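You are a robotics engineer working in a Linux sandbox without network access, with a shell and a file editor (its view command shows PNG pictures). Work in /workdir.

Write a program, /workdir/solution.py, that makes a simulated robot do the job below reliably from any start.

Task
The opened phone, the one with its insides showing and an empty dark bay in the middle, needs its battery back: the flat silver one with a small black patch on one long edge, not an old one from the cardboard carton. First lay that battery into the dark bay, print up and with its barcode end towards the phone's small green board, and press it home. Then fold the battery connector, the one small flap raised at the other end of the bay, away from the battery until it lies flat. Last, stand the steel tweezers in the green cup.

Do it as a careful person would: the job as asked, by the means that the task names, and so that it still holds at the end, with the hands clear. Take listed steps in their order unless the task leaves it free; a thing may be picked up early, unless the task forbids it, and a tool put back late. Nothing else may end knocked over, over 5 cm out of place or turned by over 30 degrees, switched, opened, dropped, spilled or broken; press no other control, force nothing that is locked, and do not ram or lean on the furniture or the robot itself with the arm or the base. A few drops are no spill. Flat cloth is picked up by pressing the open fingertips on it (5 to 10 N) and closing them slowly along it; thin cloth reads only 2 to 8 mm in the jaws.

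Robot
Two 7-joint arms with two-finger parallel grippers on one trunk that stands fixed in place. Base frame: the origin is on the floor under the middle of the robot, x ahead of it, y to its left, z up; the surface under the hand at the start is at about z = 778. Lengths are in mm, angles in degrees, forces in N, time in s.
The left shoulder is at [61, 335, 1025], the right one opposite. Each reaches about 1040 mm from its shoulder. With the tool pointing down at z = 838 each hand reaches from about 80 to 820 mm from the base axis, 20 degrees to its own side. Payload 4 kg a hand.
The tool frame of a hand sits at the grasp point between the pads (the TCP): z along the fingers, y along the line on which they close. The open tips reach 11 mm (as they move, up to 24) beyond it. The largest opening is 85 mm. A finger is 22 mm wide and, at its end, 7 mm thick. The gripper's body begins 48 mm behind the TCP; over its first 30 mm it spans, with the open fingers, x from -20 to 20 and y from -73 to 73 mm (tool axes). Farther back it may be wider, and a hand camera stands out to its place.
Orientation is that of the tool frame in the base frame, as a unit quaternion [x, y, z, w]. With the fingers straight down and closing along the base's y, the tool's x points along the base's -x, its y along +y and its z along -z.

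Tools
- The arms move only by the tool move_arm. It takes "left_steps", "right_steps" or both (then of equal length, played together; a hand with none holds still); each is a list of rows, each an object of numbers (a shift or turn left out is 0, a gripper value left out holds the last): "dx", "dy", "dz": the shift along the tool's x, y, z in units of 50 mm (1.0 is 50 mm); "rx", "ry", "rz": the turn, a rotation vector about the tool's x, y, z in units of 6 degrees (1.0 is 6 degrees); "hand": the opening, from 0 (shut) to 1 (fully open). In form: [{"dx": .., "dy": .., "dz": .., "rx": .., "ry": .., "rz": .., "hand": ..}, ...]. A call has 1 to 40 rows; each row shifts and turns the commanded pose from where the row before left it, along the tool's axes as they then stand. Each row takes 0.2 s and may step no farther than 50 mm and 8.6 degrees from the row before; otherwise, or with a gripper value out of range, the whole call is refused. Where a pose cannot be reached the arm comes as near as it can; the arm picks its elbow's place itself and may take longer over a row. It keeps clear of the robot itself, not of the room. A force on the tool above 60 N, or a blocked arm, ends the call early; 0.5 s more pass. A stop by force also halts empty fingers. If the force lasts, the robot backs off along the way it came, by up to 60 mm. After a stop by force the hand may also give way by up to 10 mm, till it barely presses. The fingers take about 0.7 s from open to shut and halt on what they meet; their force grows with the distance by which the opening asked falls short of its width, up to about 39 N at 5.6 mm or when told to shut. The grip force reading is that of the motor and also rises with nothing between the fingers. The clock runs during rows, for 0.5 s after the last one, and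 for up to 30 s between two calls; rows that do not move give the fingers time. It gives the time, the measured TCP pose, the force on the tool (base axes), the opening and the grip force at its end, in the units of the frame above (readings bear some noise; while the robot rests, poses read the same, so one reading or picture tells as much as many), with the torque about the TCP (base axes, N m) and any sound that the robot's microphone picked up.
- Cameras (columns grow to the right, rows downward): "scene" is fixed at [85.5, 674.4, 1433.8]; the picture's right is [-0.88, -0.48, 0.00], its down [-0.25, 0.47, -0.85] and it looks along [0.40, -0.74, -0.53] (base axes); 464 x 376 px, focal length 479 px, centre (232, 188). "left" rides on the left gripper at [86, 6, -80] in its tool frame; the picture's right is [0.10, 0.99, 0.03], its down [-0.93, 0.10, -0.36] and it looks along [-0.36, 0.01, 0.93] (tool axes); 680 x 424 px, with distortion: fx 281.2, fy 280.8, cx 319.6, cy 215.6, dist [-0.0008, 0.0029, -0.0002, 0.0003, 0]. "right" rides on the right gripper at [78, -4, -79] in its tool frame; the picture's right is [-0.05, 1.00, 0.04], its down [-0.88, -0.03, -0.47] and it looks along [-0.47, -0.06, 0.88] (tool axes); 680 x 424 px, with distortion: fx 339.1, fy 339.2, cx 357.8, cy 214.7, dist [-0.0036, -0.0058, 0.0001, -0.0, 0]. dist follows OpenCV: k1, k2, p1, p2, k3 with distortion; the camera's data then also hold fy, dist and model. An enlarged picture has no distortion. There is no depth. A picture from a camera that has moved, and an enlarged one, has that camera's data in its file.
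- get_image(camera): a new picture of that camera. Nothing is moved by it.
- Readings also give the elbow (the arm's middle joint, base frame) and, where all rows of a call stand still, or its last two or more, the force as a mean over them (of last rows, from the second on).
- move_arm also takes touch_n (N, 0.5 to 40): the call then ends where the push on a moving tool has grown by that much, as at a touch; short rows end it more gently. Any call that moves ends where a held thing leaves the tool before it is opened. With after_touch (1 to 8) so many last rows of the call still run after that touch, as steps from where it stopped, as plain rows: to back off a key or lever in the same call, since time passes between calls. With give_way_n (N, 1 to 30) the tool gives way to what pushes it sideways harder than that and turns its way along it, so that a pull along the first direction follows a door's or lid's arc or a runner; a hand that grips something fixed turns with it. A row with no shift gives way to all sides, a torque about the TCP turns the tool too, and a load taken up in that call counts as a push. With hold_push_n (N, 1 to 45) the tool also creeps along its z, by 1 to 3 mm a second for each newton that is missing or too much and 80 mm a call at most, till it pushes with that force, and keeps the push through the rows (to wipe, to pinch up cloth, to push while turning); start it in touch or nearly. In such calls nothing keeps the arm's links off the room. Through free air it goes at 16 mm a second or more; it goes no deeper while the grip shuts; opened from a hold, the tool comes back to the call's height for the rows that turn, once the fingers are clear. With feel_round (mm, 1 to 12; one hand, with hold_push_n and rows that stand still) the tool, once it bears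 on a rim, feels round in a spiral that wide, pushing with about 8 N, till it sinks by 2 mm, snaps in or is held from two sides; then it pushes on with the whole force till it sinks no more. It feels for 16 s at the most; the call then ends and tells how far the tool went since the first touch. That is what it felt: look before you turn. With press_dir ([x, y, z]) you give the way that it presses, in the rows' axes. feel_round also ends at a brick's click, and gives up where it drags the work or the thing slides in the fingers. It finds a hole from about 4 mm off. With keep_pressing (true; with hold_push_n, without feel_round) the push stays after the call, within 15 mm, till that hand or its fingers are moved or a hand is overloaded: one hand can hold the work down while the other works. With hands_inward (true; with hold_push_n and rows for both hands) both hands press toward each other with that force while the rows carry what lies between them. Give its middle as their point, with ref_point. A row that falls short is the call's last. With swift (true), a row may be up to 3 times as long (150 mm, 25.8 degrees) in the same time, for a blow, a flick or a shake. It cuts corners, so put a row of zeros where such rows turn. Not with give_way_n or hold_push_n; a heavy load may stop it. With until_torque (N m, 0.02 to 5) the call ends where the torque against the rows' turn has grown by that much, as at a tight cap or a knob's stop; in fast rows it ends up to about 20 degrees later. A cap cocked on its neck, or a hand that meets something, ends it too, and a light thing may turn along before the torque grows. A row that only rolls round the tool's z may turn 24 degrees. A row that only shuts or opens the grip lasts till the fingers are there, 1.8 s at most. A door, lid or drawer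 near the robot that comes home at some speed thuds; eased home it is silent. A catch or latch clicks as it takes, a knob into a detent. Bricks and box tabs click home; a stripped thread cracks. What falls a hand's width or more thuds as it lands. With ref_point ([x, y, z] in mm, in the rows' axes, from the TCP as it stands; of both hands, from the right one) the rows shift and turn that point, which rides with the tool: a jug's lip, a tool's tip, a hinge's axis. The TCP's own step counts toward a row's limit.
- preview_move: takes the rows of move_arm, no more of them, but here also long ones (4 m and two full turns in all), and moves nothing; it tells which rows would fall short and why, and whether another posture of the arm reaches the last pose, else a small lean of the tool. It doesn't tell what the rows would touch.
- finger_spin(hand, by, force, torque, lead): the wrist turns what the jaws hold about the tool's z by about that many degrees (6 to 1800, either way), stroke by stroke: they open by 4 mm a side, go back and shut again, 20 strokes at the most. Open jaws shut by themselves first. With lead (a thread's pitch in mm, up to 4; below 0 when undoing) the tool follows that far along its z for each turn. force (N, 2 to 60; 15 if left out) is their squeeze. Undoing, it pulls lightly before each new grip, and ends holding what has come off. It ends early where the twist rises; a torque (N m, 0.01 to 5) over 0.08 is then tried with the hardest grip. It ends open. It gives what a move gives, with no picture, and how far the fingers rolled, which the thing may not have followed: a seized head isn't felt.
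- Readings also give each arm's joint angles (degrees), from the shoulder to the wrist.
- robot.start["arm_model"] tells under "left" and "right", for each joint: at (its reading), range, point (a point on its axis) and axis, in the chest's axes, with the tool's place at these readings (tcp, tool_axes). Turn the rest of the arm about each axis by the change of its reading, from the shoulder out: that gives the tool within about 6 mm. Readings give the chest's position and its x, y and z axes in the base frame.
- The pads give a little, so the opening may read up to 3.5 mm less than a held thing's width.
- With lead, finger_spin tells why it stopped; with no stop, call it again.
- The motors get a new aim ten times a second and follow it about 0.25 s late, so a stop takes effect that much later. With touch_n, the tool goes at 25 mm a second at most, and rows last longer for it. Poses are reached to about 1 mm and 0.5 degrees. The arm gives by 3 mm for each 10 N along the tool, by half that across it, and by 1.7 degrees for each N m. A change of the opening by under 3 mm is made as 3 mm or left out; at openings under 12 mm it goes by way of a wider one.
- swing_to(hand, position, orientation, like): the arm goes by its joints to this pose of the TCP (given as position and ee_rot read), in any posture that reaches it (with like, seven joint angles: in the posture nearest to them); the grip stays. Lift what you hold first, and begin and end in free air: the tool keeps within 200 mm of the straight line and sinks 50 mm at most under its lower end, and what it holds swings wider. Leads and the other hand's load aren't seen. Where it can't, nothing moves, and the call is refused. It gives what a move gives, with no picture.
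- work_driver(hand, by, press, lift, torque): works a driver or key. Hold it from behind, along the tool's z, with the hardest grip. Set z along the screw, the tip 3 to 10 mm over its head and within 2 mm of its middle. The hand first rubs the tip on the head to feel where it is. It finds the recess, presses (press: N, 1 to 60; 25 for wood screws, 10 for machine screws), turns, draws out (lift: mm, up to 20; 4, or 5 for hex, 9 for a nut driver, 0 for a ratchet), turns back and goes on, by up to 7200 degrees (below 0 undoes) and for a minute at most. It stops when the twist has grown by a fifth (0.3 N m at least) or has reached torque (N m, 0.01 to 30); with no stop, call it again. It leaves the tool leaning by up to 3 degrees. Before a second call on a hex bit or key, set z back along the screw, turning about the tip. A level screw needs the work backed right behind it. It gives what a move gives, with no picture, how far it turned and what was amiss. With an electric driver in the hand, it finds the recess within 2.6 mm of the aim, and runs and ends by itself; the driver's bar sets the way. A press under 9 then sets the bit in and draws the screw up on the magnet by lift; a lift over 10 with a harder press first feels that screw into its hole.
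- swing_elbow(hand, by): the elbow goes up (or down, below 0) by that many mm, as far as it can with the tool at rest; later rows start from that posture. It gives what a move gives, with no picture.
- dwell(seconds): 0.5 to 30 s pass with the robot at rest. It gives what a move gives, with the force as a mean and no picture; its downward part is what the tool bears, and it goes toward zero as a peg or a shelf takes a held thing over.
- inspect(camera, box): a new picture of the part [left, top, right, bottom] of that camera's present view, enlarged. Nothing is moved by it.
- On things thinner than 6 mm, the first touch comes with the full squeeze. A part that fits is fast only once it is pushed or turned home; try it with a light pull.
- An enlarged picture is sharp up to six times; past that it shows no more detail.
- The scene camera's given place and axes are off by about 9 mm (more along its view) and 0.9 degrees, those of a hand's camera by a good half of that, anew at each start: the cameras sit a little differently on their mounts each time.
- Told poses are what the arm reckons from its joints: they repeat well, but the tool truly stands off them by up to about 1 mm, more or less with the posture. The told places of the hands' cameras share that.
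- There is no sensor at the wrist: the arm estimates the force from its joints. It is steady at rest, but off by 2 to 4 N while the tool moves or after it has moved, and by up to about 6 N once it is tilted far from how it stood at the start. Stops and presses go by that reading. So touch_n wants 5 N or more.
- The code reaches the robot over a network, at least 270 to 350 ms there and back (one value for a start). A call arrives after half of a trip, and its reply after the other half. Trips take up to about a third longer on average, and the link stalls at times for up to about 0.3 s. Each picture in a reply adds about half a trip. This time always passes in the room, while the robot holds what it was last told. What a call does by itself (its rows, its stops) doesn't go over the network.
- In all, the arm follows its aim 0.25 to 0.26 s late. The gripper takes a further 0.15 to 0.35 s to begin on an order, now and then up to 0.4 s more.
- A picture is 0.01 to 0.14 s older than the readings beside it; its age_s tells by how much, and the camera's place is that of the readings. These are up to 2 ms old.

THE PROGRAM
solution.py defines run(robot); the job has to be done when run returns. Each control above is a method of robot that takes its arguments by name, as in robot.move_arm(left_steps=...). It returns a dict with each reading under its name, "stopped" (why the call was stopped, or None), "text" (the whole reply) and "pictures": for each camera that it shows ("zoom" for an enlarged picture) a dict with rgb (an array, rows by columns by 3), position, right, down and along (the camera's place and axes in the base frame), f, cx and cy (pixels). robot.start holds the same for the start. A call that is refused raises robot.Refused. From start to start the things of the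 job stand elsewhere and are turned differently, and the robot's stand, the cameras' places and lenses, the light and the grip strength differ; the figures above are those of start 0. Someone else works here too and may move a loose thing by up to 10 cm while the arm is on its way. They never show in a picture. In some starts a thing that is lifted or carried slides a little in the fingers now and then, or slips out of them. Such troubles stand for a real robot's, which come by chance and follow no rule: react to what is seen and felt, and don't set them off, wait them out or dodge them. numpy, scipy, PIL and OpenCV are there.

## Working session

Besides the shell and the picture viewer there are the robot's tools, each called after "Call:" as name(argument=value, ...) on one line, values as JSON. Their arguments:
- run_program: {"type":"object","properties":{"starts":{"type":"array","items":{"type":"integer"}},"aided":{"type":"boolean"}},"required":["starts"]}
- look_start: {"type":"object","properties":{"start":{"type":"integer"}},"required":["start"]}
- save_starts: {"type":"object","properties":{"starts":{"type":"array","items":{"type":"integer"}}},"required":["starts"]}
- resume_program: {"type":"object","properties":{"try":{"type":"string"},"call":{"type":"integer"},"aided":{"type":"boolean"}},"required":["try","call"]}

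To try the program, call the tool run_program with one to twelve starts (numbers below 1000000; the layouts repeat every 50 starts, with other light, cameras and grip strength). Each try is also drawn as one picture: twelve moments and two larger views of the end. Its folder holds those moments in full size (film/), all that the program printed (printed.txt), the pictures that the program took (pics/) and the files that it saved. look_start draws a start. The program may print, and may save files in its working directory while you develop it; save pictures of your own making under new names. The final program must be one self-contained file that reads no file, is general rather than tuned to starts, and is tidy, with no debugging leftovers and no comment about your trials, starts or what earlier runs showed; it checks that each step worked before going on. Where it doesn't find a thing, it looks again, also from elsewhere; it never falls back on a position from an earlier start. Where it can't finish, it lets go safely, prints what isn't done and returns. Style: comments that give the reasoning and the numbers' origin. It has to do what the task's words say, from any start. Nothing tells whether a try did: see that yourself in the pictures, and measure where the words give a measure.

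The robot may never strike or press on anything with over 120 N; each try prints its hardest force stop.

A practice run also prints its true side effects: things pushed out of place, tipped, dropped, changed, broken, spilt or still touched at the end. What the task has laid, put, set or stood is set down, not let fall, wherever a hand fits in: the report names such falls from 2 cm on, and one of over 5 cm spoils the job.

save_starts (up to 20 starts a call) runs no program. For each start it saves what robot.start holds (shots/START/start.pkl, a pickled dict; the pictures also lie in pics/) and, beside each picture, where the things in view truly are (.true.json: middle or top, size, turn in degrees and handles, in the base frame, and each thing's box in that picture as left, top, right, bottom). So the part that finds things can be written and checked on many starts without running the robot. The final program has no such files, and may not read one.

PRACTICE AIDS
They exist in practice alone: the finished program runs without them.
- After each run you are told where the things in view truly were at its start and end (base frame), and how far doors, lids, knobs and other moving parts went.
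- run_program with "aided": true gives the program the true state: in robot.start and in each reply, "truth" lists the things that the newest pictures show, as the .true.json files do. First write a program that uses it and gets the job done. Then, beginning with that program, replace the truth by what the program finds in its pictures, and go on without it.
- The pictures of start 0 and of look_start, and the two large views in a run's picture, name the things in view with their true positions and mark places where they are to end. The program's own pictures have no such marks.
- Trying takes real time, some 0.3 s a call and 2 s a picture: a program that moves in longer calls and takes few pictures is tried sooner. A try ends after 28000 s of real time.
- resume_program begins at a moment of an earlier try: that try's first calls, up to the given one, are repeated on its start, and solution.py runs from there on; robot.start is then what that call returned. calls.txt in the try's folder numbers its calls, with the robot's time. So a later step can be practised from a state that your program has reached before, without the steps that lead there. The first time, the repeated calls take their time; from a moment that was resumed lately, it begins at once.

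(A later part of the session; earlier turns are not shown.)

Call:
run_program(starts=[8,10,12,13,14,15,16,17], aided=true)

```text
start 8: the program ran to its end; ended at 208 s after 109 calls; force stops 0; side effects: none; picture: runs/020_start8/film.png
truly, at the start (base frame, mm): opened phone middle [426.0, 99.0, 791.0], turned -85.0 degrees; battery connector middle [446.0, 121.0, 800.0], turned to 92.2 degrees (shut 0.0, open 100.0); steel tweezers middle [485.0, -67.0, 793.0], turned 25.0 degrees; green cup middle [954.0, -63.0, 821.0], turned 167.0 degrees; taped camera module middle [386.0, 298.0, 905.0], turned 7.0 degrees; lens sticker strip middle [433.0, 307.0, 869.0], turned 7.0 degrees; blue sticker middle [338.0, 296.0, 875.0], turned 7.0 degrees; green display box middle [479.0, 378.0, 899.0], turned -83.0 degrees; carded battery middle [463.0, 429.0, 950.0], turned -37.0 degrees; green display box middle [479.0, 379.0, 859.0], turned -83.0 degrees; main board middle [422.0, 148.0, 793.0], turned -83.0 degrees; pry card middle [394.0, 201.0, 789.0], turned -3.0 degrees; phone volume key middle [385.0, 141.0, 793.0], slid to -0.0 (shut 0.0, open 1.0); display connector middle [416.0, 124.0, 794.0], turned to -0.0 degrees (shut 0.0, open 100.0); phone power key middle [387.0, 114.0, 793.0], slid to -0.0 (shut 0.0, open 1.0); screen protector pack middle [503.0, 272.0, 799.0], turned -82.0 degrees
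truly, at the end (base frame, mm): opened phone middle [427.0, 100.0, 791.0], turned -85.0 degrees; steel tweezers middle [969.0, -62.0, 846.0], turned -165.0 degrees; green cup middle [953.0, -64.0, 821.0], turned 167.0 degrees; carded battery middle [463.0, 429.0, 950.0], turned -37.0 degrees; thin tape roll middle [641.0, -82.0, 805.0], turned -83.0 degrees; ribbon cable middle [603.0, -45.0, 791.0], turned -86.0 degrees; black charger middle [607.0, -135.0, 798.0], turned 17.0 degrees; glue tube middle [611.0, -209.0, 828.0], turned 23.0 degrees; charging flex cable middle [613.0, -110.0, 792.0], turned -83.0 degrees; pink screwdriver swivel cap middle [536.0, -121.0, 796.0], turned to 0.2 degrees (shut 0.0, open 360.0); phone middle frame middle [572.0, 49.0, 802.0], turned -85.0 degrees; clear phone case middle [612.0, 10.0, 796.0], turned -84.0 degrees; green display box middle [479.0, 378.0, 899.0], turned -83.0 degrees; grey screwdriver swivel cap middle [504.0, -105.0, 798.0], turned to -45.0 degrees (shut 0.0, open 360.0); rubber band middle [521.0, -84.0, 790.0], turned -83.0 degrees; metal spudger middle [500.0, -116.0, 790.0], turned -164.0 degrees
truly, parts that move: battery connector turns from 0 (shut) to 100 (open) degrees: 92.2 at the start, -0 to 92.2 on the way, -0 at the end; phone volume key slides from 0 (shut) to 1 (open) mm: -0 at the start, -0 to -0 on the way, -0 at the end; display connector turns from 0 (shut) to 100 (open) degrees: -0 at the start, -0 to -0 on the way, -0 at the end; phone power key slides from 0 (shut) to 1 (open) mm: -0 at the start, -0 to -0 on the way, -0 at the end; steel tweezers leg turns from 0 (shut) to 5 (open) degrees: -0 at the start, -0 to 5.1 on the way, -0 at the end; grey screwdriver swivel cap turns from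 0 (shut) to 360 (open) degrees: 0 at the start, -45 to 0 on the way, -45 at the end; pink screwdriver swivel cap turns from 0 (shut) to 360 (open) degrees: 0.2 at the start, 0.2 to 0.2 on the way, 0.2 at the end
setback: a move was cut short: stopped in row 6 (right hand): the held thing left the tool; the commanded pose is now the measured one

start 10: the program ran to its end; ended at 190 s after 95 calls; force stops 0; side effects: none; picture: runs/020_start10/film.png
truly, at the start (base frame, mm): opened phone middle [407.0, 154.0, 793.0], turned -89.0 degrees; battery connector middle [428.0, 174.0, 801.0], turned to 99.6 degrees (shut 0.0, open 100.0); steel tweezers middle [455.0, -7.0, 794.0], turned 21.0 degrees; green cup middle [838.0, -27.0, 822.0], turned -94.0 degrees; taped camera module middle [381.0, 356.0, 906.0], turned 3.0 degrees; carded battery middle [459.0, 485.0, 951.0], turned -77.0 degrees; green display box middle [480.0, 429.0, 899.0], turned -87.0 degrees; lens sticker strip middle [429.0, 361.0, 870.0], turned 3.0 degrees; blue sticker middle [333.0, 357.0, 876.0], turned 3.0 degrees; green display box middle [480.0, 430.0, 859.0], turned -87.0 degrees; soldering iron middle [351.0, -191.0, 860.0], turned -171.0 degrees; pink precision screwdriver middle [442.0, -76.0, 797.0], turned -178.0 degrees; cleaning toothbrush middle [435.0, -101.0, 799.0], turned 1.0 degrees; grey screwdriver swivel cap middle [469.0, -47.0, 799.0], turned to 0.0 degrees (shut 0.0, open 360.0); grey precision screwdriver middle [416.0, -58.0, 798.0], turned -168.0 degrees; flat black brush middle [458.0, -137.0, 800.0], turned 24.0 degrees
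truly, at the end (base frame, mm): opened phone middle [407.0, 155.0, 793.0], turned -89.0 degrees; battery connector middle [429.0, 181.0, 795.0], turned to -0.0 degrees (shut 0.0, open 100.0); steel tweezers middle [852.0, -25.0, 847.0], turned -159.0 degrees; green cup middle [837.0, -28.0, 822.0], turned -93.0 degrees; carded battery middle [459.0, 485.0, 951.0], turned -77.0 degrees; glue tube middle [569.0, -165.0, 829.0], turned 19.0 degrees; thin tape roll middle [608.0, -42.0, 807.0], turned -88.0 degrees; black charger middle [570.0, -93.0, 800.0], turned 13.0 degrees; taped camera module middle [381.0, 356.0, 906.0], turned 3.0 degrees; charging flex cable middle [578.0, -67.0, 793.0], turned -87.0 degrees; green display box middle [480.0, 429.0, 899.0], turned -87.0 degrees; lilac cable box middle [586.0, -171.0, 802.0], turned -87.0 degrees; ribbon cable middle [573.0, -2.0, 792.0], turned -90.0 degrees; pink screwdriver swivel cap middle [500.0, -73.0, 797.0], turned to 0.2 degrees (shut 0.0, open 360.0); grey screwdriver swivel cap middle [469.0, -47.0, 799.0], turned to 0.0 degrees (shut 0.0, open 360.0); rubber band middle [488.0, -35.0, 791.0], turned -87.0 degrees
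truly, parts that move: battery connector turns from 0 (shut) to 100 (open) degrees: 99.6 at the start, -0 to 99.6 on the way, -0 at the end; grey screwdriver swivel cap turns from 0 (shut) to 360 (open) degrees: 0 at the start, 0 to 0 on the way, 0 at the end; pink screwdriver swivel cap turns from 0 (shut) to 360 (open) degrees: 0.2 at the start, 0.2 to 0.2 on the way, 0.2 at the end; steel tweezers leg turns from 0 (shut) to 5 (open) degrees: -0 at the start, -0 to 5.1 on the way, -0 at the end; sim tray catch slides from 0 (shut) to 1 (open) mm: -0 at the start, -0 to -0 on the way, -0 at the end; phone power key slides from 0 (shut) to 1 (open) mm: -0 at the start, -0 to -0 on the way, -0 at the end; display connector turns from 0 (shut) to 100 (open) degrees: -0 at the start, -0 to -0 on the way, -0 at the end; phone volume key slides from 0 (shut) to 1 (open) mm: -0 at the start, -0 to -0 on the way, -0 at the end

start 12: the program ran to its end; ended at 201 s after 103 calls; force stops 0; side effects: none; picture: runs/020_start12/film.png
truly, at the start (base frame, mm): opened phone middle [329.0, 110.0, 781.0], turned -91.0 degrees; battery connector middle [352.0, 130.0, 790.0], turned to 88.8 degrees (shut 0.0, open 100.0); steel tweezers middle [372.0, -56.0, 783.0], turned 7.0 degrees; green cup middle [870.0, -62.0, 811.0], turned -70.0 degrees; carded battery middle [397.0, 434.0, 940.0], turned -146.0 degrees; green display box middle [413.0, 382.0, 885.0], turned -89.0 degrees; taped camera module middle [311.0, 313.0, 895.0], turned 1.0 degrees; lens sticker strip middle [359.0, 316.0, 859.0], turned 1.0 degrees; green display box middle [413.0, 383.0, 846.0], turned -89.0 degrees; green display box middle [413.0, 383.0, 807.0], turned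 -89.0 degrees; screen protector pack middle [425.0, 274.0, 789.0], turned -88.0 degrees; flux pen middle [466.0, 230.0, 791.0], turned -1.0 degrees; protector sleeve middle [535.0, 258.0, 792.0], turned -88.0 degrees; padded display pack middle [551.0, 260.0, 795.0], turned -91.0 degrees; display box middle [402.0, 390.0, 782.0], turned -89.0 degrees; wooden-handled pry stick middle [451.0, 230.0, 782.0], turned -2.0 degrees
truly, at the end (base frame, mm): opened phone middle [330.0, 110.0, 781.0], turned -91.0 degrees; battery connector middle [352.0, 136.0, 784.0], turned to -0.0 degrees (shut 0.0, open 100.0); steel tweezers middle [886.0, -60.0, 836.0], turned -159.0 degrees; green cup middle [871.0, -62.0, 811.0], turned -69.0 degrees; carded battery middle [397.0, 434.0, 940.0], turned -146.0 degrees; thin tape roll middle [532.0, -72.0, 790.0], turned -114.0 degrees; green display box middle [413.0, 382.0, 885.0], turned -89.0 degrees; masking tape roll middle [628.0, 51.0, 795.0], turned -89.0 degrees; ribbon cable middle [490.0, -52.0, 781.0], turned -92.0 degrees; clear phone case middle [505.0, 1.0, 785.0], turned -90.0 degrees; charging flex cable middle [492.0, -117.0, 782.0], turned -89.0 degrees; glue tube middle [480.0, -215.0, 817.0], turned 17.0 degrees; black charger middle [483.0, -142.0, 788.0], turned 11.0 degrees; blue phone middle [623.0, 61.0, 780.0], turned -89.0 degrees; phone middle frame middle [469.0, 45.0, 792.0], turned -91.0 degrees; taped camera module middle [311.0, 313.0, 895.0], turned 1.0 degrees
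truly, parts that move: battery connector turns from 0 (shut) to 100 (open) degrees: 88.8 at the start, -0 to 88.8 on the way, -0 at the end; grey screwdriver swivel cap turns from 0 (shut) to 360 (open) degrees: 0 at the start, 0 to 0 on the way, 0 at the end; steel tweezers leg turns from 0 (shut) to 5 (open) degrees: -0 at the start, -0 to 5.1 on the way, -0 at the end; display connector turns from 0 (shut) to 100 (open) degrees: -0 at the start, -0 to -0 on the way, -0 at the end; phone power key slides from 0 (shut) to 1 (open) mm: -0 at the start, -0 to -0 on the way, -0 at the end; phone volume key slides from 0 (shut) to 1 (open) mm: -0 at the start, -0 to -0 on the way, -0 at the end; pink screwdriver swivel cap turns from 0 (shut) to 360 (open) degrees: 0.1 at the start, 0.1 to 0.1 on the way, 0.1 at the end

start 13: the program ran to its end; ended at 185 s after 95 calls; force stops 0; side effects: none; picture: runs/020_start13/film.png
truly, at the start (base frame, mm): opened phone middle [404.0, 93.0, 788.0], turned -96.0 degrees; battery connector middle [428.0, 110.0, 796.0], turned to 99.4 degrees (shut 0.0, open 100.0); steel tweezers middle [430.0, -82.0, 790.0], turned 9.0 degrees; green cup middle [804.0, -94.0, 817.0], turned -161.0 degrees; taped camera module middle [402.0, 296.0, 902.0], turned -4.0 degrees; lens sticker strip middle [450.0, 296.0, 866.0], turned -4.0 degrees; blue sticker middle [354.0, 303.0, 871.0], turned -4.0 degrees; carded battery middle [497.0, 412.0, 947.0], turned -79.0 degrees; green display box middle [509.0, 357.0, 893.0], turned -93.0 degrees; soldering iron middle [309.0, -243.0, 856.0], turned -177.0 degrees; grey screwdriver swivel cap middle [442.0, -114.0, 794.0], turned to 0.0 degrees (shut 0.0, open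 360.0); pink precision screwdriver middle [412.0, -139.0, 792.0], turned 176.0 degrees; pink screwdriver swivel cap middle [470.0, -144.0, 793.0], turned to 0.1 degrees (shut 0.0, open 360.0); grey precision screwdriver middle [388.0, -119.0, 793.0], turned -175.0 degrees; glue tube middle [528.0, -243.0, 823.0], turned 12.0 degrees; cleaning toothbrush middle [403.0, -164.0, 794.0], turned -5.0 degrees
truly, at the end (base frame, mm): opened phone middle [404.0, 93.0, 788.0], turned -96.0 degrees; battery connector middle [429.0, 117.0, 790.0], turned to -0.0 degrees (shut 0.0, open 100.0); steel tweezers middle [818.0, -92.0, 843.0], turned -163.0 degrees; green cup middle [803.0, -94.0, 817.0], turned -161.0 degrees; carded battery middle [497.0, 412.0, 947.0], turned -79.0 degrees; thin tape roll middle [581.0, -125.0, 801.0], turned -94.0 degrees; clear phone case middle [570.0, -30.0, 792.0], turned -95.0 degrees; phone middle frame middle [538.0, 17.0, 799.0], turned -96.0 degrees; ribbon cable middle [551.0, -82.0, 788.0], turned -97.0 degrees; charging flex cable middle [548.0, -147.0, 789.0], turned -94.0 degrees; masking tape roll middle [709.0, 4.0, 801.0], turned -88.0 degrees; black charger middle [537.0, -171.0, 795.0], turned 6.0 degrees; taped camera module middle [402.0, 296.0, 902.0], turned -4.0 degrees; glue tube middle [528.0, -243.0, 823.0], turned 12.0 degrees; blue phone middle [703.0, 13.0, 787.0], turned -88.0 degrees; pink screwdriver swivel cap middle [470.0, -144.0, 793.0], turned to 0.1 degrees (shut 0.0, open 360.0)
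truly, parts that move: battery connector turns from 0 (shut) to 100 (open) degrees: 99.4 at the start, -0 to 99.4 on the way, -0 at the end; grey screwdriver swivel cap turns from 0 (shut) to 360 (open) degrees: 0 at the start, 0 to 0 on the way, 0 at the end; pink screwdriver swivel cap turns from 0 (shut) to 360 (open) degrees: 0.1 at the start, 0.1 to 0.1 on the way, 0.1 at the end; display connector turns from 0 (shut) to 100 (open) degrees: -0 at the start, -0 to -0 on the way, -0 at the end; phone power key slides from 0 (shut) to 1 (open) mm: -0 at the start, -0 to -0 on the way, -0 at the end; steel tweezers leg turns from 0 (shut) to 5 (open) degrees: -0 at the start, -0 to 5.1 on the way, -0 at the end; phone volume key slides from 0 (shut) to 1 (open) mm: -0 at the start, -0 to -0 on the way, -0 at the end

start 14: the program ran to its end; ended at 288 s after 153 calls; force stops 0; side effects: none; picture: runs/020_start14/film.png
truly, at the start (base frame, mm): opened phone middle [400.0, 81.0, 792.0], turned -96.0 degrees; battery connector middle [424.0, 99.0, 800.0], turned to 93.3 degrees (shut 0.0, open 100.0); steel tweezers middle [427.0, -94.0, 794.0], turned 11.0 degrees; green cup middle [841.0, -230.0, 821.0], turned 89.0 degrees; taped camera module middle [397.0, 284.0, 906.0], turned -4.0 degrees; lens sticker strip middle [446.0, 284.0, 870.0], turned -4.0 degrees; blue sticker middle [350.0, 291.0, 876.0], turned -4.0 degrees; soldering iron middle [306.0, -255.0, 860.0], turned -177.0 degrees; green display box middle [504.0, 346.0, 900.0], turned -93.0 degrees; glue tube middle [526.0, -255.0, 828.0], turned 12.0 degrees; flat black brush middle [418.0, -214.0, 800.0], turned 17.0 degrees; pink precision screwdriver middle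 [410.0, -151.0, 796.0], turned 176.0 degrees; cleaning toothbrush middle [400.0, -175.0, 798.0], turned -5.0 degrees; grey screwdriver swivel cap middle [439.0, -125.0, 798.0], turned to 0.0 degrees (shut 0.0, open 360.0); pink screwdriver swivel cap middle [467.0, -155.0, 797.0], turned to 0.1 degrees (shut 0.0, open 360.0); grey precision screwdriver middle [385.0, -130.0, 798.0], turned -175.0 degrees
truly, at the end (base frame, mm): opened phone middle [400.0, 81.0, 792.0], turned -96.0 degrees; steel tweezers middle [853.0, -231.0, 847.0], turned -172.0 degrees; green cup middle [838.0, -230.0, 821.0], turned 88.0 degrees; carded battery middle [498.0, 422.0, 951.0], turned -120.0 degrees; thin tape roll middle [578.0, -136.0, 806.0], turned -94.0 degrees; phone middle frame middle [535.0, 5.0, 803.0], turned -95.0 degrees; clear phone case middle [567.0, -41.0, 796.0], turned -95.0 degrees; ribbon cable middle [548.0, -93.0, 792.0], turned -97.0 degrees; masking tape roll middle [694.0, -1.0, 806.0], turned -94.0 degrees; charging flex cable middle [545.0, -158.0, 793.0], turned -94.0 degrees; black charger middle [534.0, -182.0, 799.0], turned 6.0 degrees; blue phone middle [690.0, 9.0, 791.0], turned -94.0 degrees; green display box middle [504.0, 346.0, 900.0], turned -93.0 degrees; taped camera module middle [397.0, 284.0, 906.0], turned -4.0 degrees; sim tray middle [495.0, 30.0, 792.0], turned -79.0 degrees; glue tube middle [526.0, -255.0, 828.0], turned 12.0 degrees
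truly, parts that move: battery connector turns from 0 (shut) to 100 (open) degrees: 93.3 at the start, -0 to 93.3 on the way, -0 at the end; grey screwdriver swivel cap turns from 0 (shut) to 360 (open) degrees: 0 at the start, -19.3 to 0 on the way, -19.3 at the end; pink screwdriver swivel cap turns from 0 (shut) to 360 (open) degrees: 0.1 at the start, 0.1 to 0.1 on the way, 0.1 at the end; display connector turns from 0 (shut) to 100 (open) degrees: -0 at the start, -0 to -0 on the way, -0 at the end; phone power key slides from 0 (shut) to 1 (open) mm: -0 at the start, -0 to -0 on the way, -0 at the end; phone volume key slides from 0 (shut) to 1 (open) mm: -0 at the start, -0 to -0 on the way, -0 at the end; steel tweezers leg turns from 0 (shut) to 5 (open) degrees: -0 at the start, -0 to 5.1 on the way, -0 at the end; sim tray catch slides from 0 (shut) to 1 (open) mm: -0 at the start, -0 to -0 on the way, -0 at the end
setback: the tweezers do not go down into the cup

start 15: the program ran to its end; ended at 205 s after 109 calls; force stops 0; side effects: none; picture: runs/020_start15/film.png
truly, at the start (base frame, mm): opened phone middle [461.0, 89.0, 788.0], turned -87.0 degrees; steel tweezers middle [509.0, -80.0, 789.0], turned 23.0 degrees; green cup middle [803.0, -59.0, 817.0], turned -124.0 degrees; taped camera module middle [428.0, 289.0, 902.0], turned 5.0 degrees; blue sticker middle [380.0, 288.0, 871.0], turned 5.0 degrees; lens sticker strip middle [475.0, 296.0, 866.0], turned 5.0 degrees; carded battery middle [504.0, 416.0, 947.0], turned -97.0 degrees; green display box middle [524.0, 366.0, 894.0], turned -84.0 degrees; green display box middle [524.0, 367.0, 854.0], turned -85.0 degrees; pry card middle [433.0, 191.0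, 785.0], turned -5.0 degrees; phone volume key middle [421.0, 132.0, 789.0], slid to -0.0 (shut 0.0, open 1.0); main board middle [459.0, 138.0, 789.0], turned -85.0 degrees; display connector middle [452.0, 115.0, 790.0], turned to -0.0 degrees (shut 0.0, open 100.0); phone power key middle [423.0, 105.0, 789.0], slid to -0.0 (shut 0.0, open 1.0); soldering iron middle [419.0, -258.0, 856.0], turned -168.0 degrees; screen protector pack middle [544.0, 259.0, 796.0], turned -84.0 degrees
truly, at the end (base frame, mm): opened phone middle [462.0, 89.0, 788.0], turned -87.0 degrees; steel tweezers middle [817.0, -58.0, 843.0], turned -167.0 degrees; green cup middle [802.0, -59.0, 817.0], turned -124.0 degrees; carded battery middle [504.0, 416.0, 947.0], turned -97.0 degrees; thin tape roll middle [670.0, -99.0, 801.0], turned -85.0 degrees; phone middle frame middle [606.0, 34.0, 799.0], turned -87.0 degrees; ribbon cable middle [634.0, -61.0, 788.0], turned -88.0 degrees; pink screwdriver swivel cap middle [563.0, -135.0, 793.0], turned to 0.1 degrees (shut 0.0, open 360.0); grey screwdriver swivel cap middle [533.0, -118.0, 794.0], turned to -45.0 degrees (shut 0.0, open 360.0); black charger middle [634.0, -152.0, 795.0], turned 15.0 degrees; rubber band middle [550.0, -97.0, 786.0], turned -85.0 degrees; charging flex cable middle [641.0, -126.0, 789.0], turned -85.0 degrees; clear phone case middle [644.0, -7.0, 792.0], turned -86.0 degrees; glue tube middle [636.0, -224.0, 822.0], turned 21.0 degrees; metal spudger middle [528.0, -129.0, 786.0], turned -166.0 degrees; pink precision screwdriver middle [506.0, -139.0, 792.0], turned -175.0 degrees
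truly, parts that move: phone volume key slides from 0 (shut) to 1 (open) mm: -0 at the start, -0 to -0 on the way, -0 at the end; display connector turns from 0 (shut) to 100 (open) degrees: -0 at the start, -0 to -0 on the way, -0 at the end; phone power key slides from 0 (shut) to 1 (open) mm: -0 at the start, -0 to -0 on the way, -0 at the end; steel tweezers leg turns from 0 (shut) to 5 (open) degrees: -0 at the start, -0 to 5.1 on the way, -0 at the end; battery connector turns from 0 (shut) to 100 (open) degrees: 96 at the start, -0 to 96 on the way, -0 at the end; grey screwdriver swivel cap turns from 0 (shut) to 360 (open) degrees: 0 at the start, -45 to 0 on the way, -45 at the end; pink screwdriver swivel cap turns from 0 (shut) to 360 (open) degrees: 0.1 at the start, 0.1 to 0.1 on the way, 0.1 at the end

start 16: the program ran to its end; ended at 182 s after 98 calls; force stops 0; side effects: none; picture: runs/020_start16/film.png
truly, at the start (base frame, mm): opened phone middle [460.0, 141.0, 786.0], turned -91.0 degrees; battery connector middle [483.0, 160.0, 795.0], turned to 96.0 degrees (shut 0.0, open 100.0); steel tweezers middle [500.0, -23.0, 788.0], turned 18.0 degrees; green cup middle [913.0, -165.0, 815.0], turned 20.0 degrees; taped camera module middle [439.0, 343.0, 900.0], turned 1.0 degrees; soldering iron middle [396.0, -203.0, 854.0], turned -172.0 degrees; blue sticker middle [391.0, 345.0, 870.0], turned 1.0 degrees; lens sticker strip middle [487.0, 347.0, 864.0], turned 1.0 degrees; green display box middle [541.0, 414.0, 894.0], turned -88.0 degrees; carded battery middle [525.0, 490.0, 945.0], turned -65.0 degrees; phone volume key middle [423.0, 186.0, 788.0], slid to -0.0 (shut 0.0, open 1.0); pry card middle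 [438.0, 245.0, 784.0], turned -9.0 degrees; main board middle [461.0, 190.0, 788.0], turned -89.0 degrees; display connector middle [453.0, 167.0, 788.0], turned to -0.0 degrees (shut 0.0, open 100.0); soldering iron stand middle [431.0, -197.0, 821.0], turned -91.0 degrees; shield cover middle [407.0, -170.0, 781.0], turned -89.0 degrees
truly, at the end (base frame, mm): opened phone middle [461.0, 141.0, 786.0], turned -91.0 degrees; steel tweezers middle [928.0, -166.0, 841.0], turned -173.0 degrees; green cup middle [913.0, -165.0, 815.0], turned 20.0 degrees; carded battery middle [525.0, 490.0, 945.0], turned -65.0 degrees; glue tube middle [616.0, -183.0, 824.0], turned 17.0 degrees; black charger middle [617.0, -110.0, 793.0], turned 11.0 degrees; pink screwdriver swivel cap middle [548.0, -89.0, 791.0], turned to 0.1 degrees (shut 0.0, open 360.0); charging flex cable middle [626.0, -85.0, 787.0], turned -89.0 degrees; thin tape roll middle [674.0, -67.0, 795.0], turned -72.0 degrees; ribbon cable middle [623.0, -19.0, 786.0], turned -92.0 degrees; grey screwdriver swivel cap middle [517.0, -61.0, 792.0], turned to 0.0 degrees (shut 0.0, open 360.0); rubber band middle [537.0, -50.0, 784.0], turned -89.0 degrees; metal spudger middle [513.0, -81.0, 784.0], turned -170.0 degrees; pink precision screwdriver middle [490.0, -90.0, 790.0], turned -179.0 degrees; taped camera module middle [439.0, 343.0, 900.0], turned 1.0 degrees; lilac cable box middle [632.0, -189.0, 796.0], turned -89.0 degrees
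truly, parts that move: battery connector turns from 0 (shut) to 100 (open) degrees: 96 at the start, -0 to 96 on the way, -0 at the end; phone volume key slides from 0 (shut) to 1 (open) mm: -0 at the start, -0 to -0 on the way, -0 at the end; display connector turns from 0 (shut) to 100 (open) degrees: -0 at the start, -0 to -0 on the way, -0 at the end; steel tweezers leg turns from 0 (shut) to 5 (open) degrees: -0 at the start, -0 to 5.1 on the way, -0 at the end; grey screwdriver swivel cap turns from 0 (shut) to 360 (open) degrees: 0 at the start, 0 to 0 on the way, 0 at the end; phone power key slides from 0 (shut) to 1 (open) mm: -0 at the start, -0 to -0 on the way, -0 at the end; sim tray catch slides from 0 (shut) to 1 (open) mm: -0 at the start, -0 to -0 on the way, -0 at the end; pink screwdriver swivel cap turns from 0 (shut) to 360 (open) degrees: 0.1 at the start, 0.1 to 0.1 on the way, 0.1 at the end

start 17: the program ran to its end; ended at 230 s after 119 calls; force stops 0; side effects: none; picture: runs/020_start17/film.png
truly, at the start (base frame, mm): opened phone middle [455.0, 118.0, 783.0], turned -86.0 degrees; battery connector middle [475.0, 140.0, 791.0], turned to 96.0 degrees (shut 0.0, open 100.0); steel tweezers middle [500.0, -46.0, 784.0], turned 21.0 degrees; green cup middle [922.0, 137.0, 812.0], turned 124.0 degrees; taped camera module middle [416.0, 317.0, 897.0], turned 6.0 degrees; soldering iron middle [422.0, -230.0, 851.0], turned -167.0 degrees; blue sticker middle [368.0, 315.0, 866.0], turned 6.0 degrees; lens sticker strip middle [463.0, 326.0, 860.0], turned 6.0 degrees; grey precision screwdriver middle [478.0, -93.0, 788.0], turned -164.0 degrees; pink precision screwdriver middle [505.0, -109.0, 787.0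], turned -174.0 degrees; grey screwdriver swivel cap middle [530.0, -78.0, 789.0], turned to 0.0 degrees (shut 0.0, open 360.0); cleaning toothbrush middle [500.0, -134.0, 789.0], turned 5.0 degrees; steel tweezers leg middle [502.0, -52.0, 784.0], turned to -0.0 degrees (shut 0.0, open 5.0); carded battery middle [487.0, 461.0, 942.0], turned -142.0 degrees; green display box middle [510.0, 397.0, 892.0], turned -83.0 degrees; flat black brush middle [525.0, -170.0, 790.0], turned 27.0 degrees
truly, at the end (base frame, mm): opened phone middle [455.0, 118.0, 783.0], turned -86.0 degrees; steel tweezers middle [936.0, 138.0, 838.0], turned -157.0 degrees; green cup middle [920.0, 135.0, 812.0], turned 124.0 degrees; carded battery middle [487.0, 461.0, 942.0], turned -142.0 degrees; glue tube middle [638.0, -190.0, 820.0], turned 23.0 degrees; black charger middle [634.0, -118.0, 790.0], turned 16.0 degrees; thin tape roll middle [677.0, -85.0, 795.0], turned -90.0 degrees; pink screwdriver swivel cap middle [563.0, -103.0, 787.0], turned to 0.1 degrees (shut 0.0, open 360.0); charging flex cable middle [640.0, -92.0, 783.0], turned -84.0 degrees; grey screwdriver swivel cap middle [530.0, -78.0, 789.0], turned to 0.0 degrees (shut 0.0, open 360.0); ribbon cable middle [631.0, -27.0, 783.0], turned -87.0 degrees; rubber band middle [548.0, -66.0, 781.0], turned -84.0 degrees; pink precision screwdriver middle [505.0, -109.0, 787.0], turned -174.0 degrees; metal spudger middle [527.0, -98.0, 781.0], turned -165.0 degrees; phone middle frame middle [601.0, 67.0, 794.0], turned -85.0 degrees; grey precision screwdriver middle [478.0, -93.0, 788.0], turned -164.0 degrees
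truly, parts that move: battery connector turns from 0 (shut) to 100 (open) degrees: 96 at the start, -0 to 96 on the way, -0 at the end; grey screwdriver swivel cap turns from 0 (shut) to 360 (open) degrees: 0 at the start, 0 to 0 on the way, 0 at the end; steel tweezers leg turns from 0 (shut) to 5 (open) degrees: -0 at the start, -0 to 5.1 on the way, 5.1 at the end; phone power key slides from 0 (shut) to 1 (open) mm: -0 at the start, -0 to -0 on the way, -0 at the end; display connector turns from 0 (shut) to 100 (open) degrees: -0 at the start, -0 to -0 on the way, -0 at the end; phone volume key slides from 0 (shut) to 1 (open) mm: -0 at the start, -0 to -0 on the way, -0 at the end; pink screwdriver swivel cap turns from 0 (shut) to 360 (open) degrees: 0.1 at the start, 0.1 to 0.1 on the way, 0.1 at the end
setback: a move was cut short: stopped in row 23 (right hand): the held thing left the tool; the commanded pose is now the measured one
```

```bash
cd /workdir; ls; ls runs | tail -20; wc -l dev/p*.py
```

```text
__pycache__
dev
mk.sh
pics
runs
shots
solution.py
start0
v
015_start6
015_start7
015_start8
016_start2
016_start8
017_start5
017_start7
018_start2
018_start8
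019_start11
019_start14
019_start3
020_start10
020_start12
020_start13
020_start14
020_start15
020_start16
020_start17
020_start8
  423 dev/p1.py
  397 dev/p2.py
   68 dev/p3.py
  888 total
```

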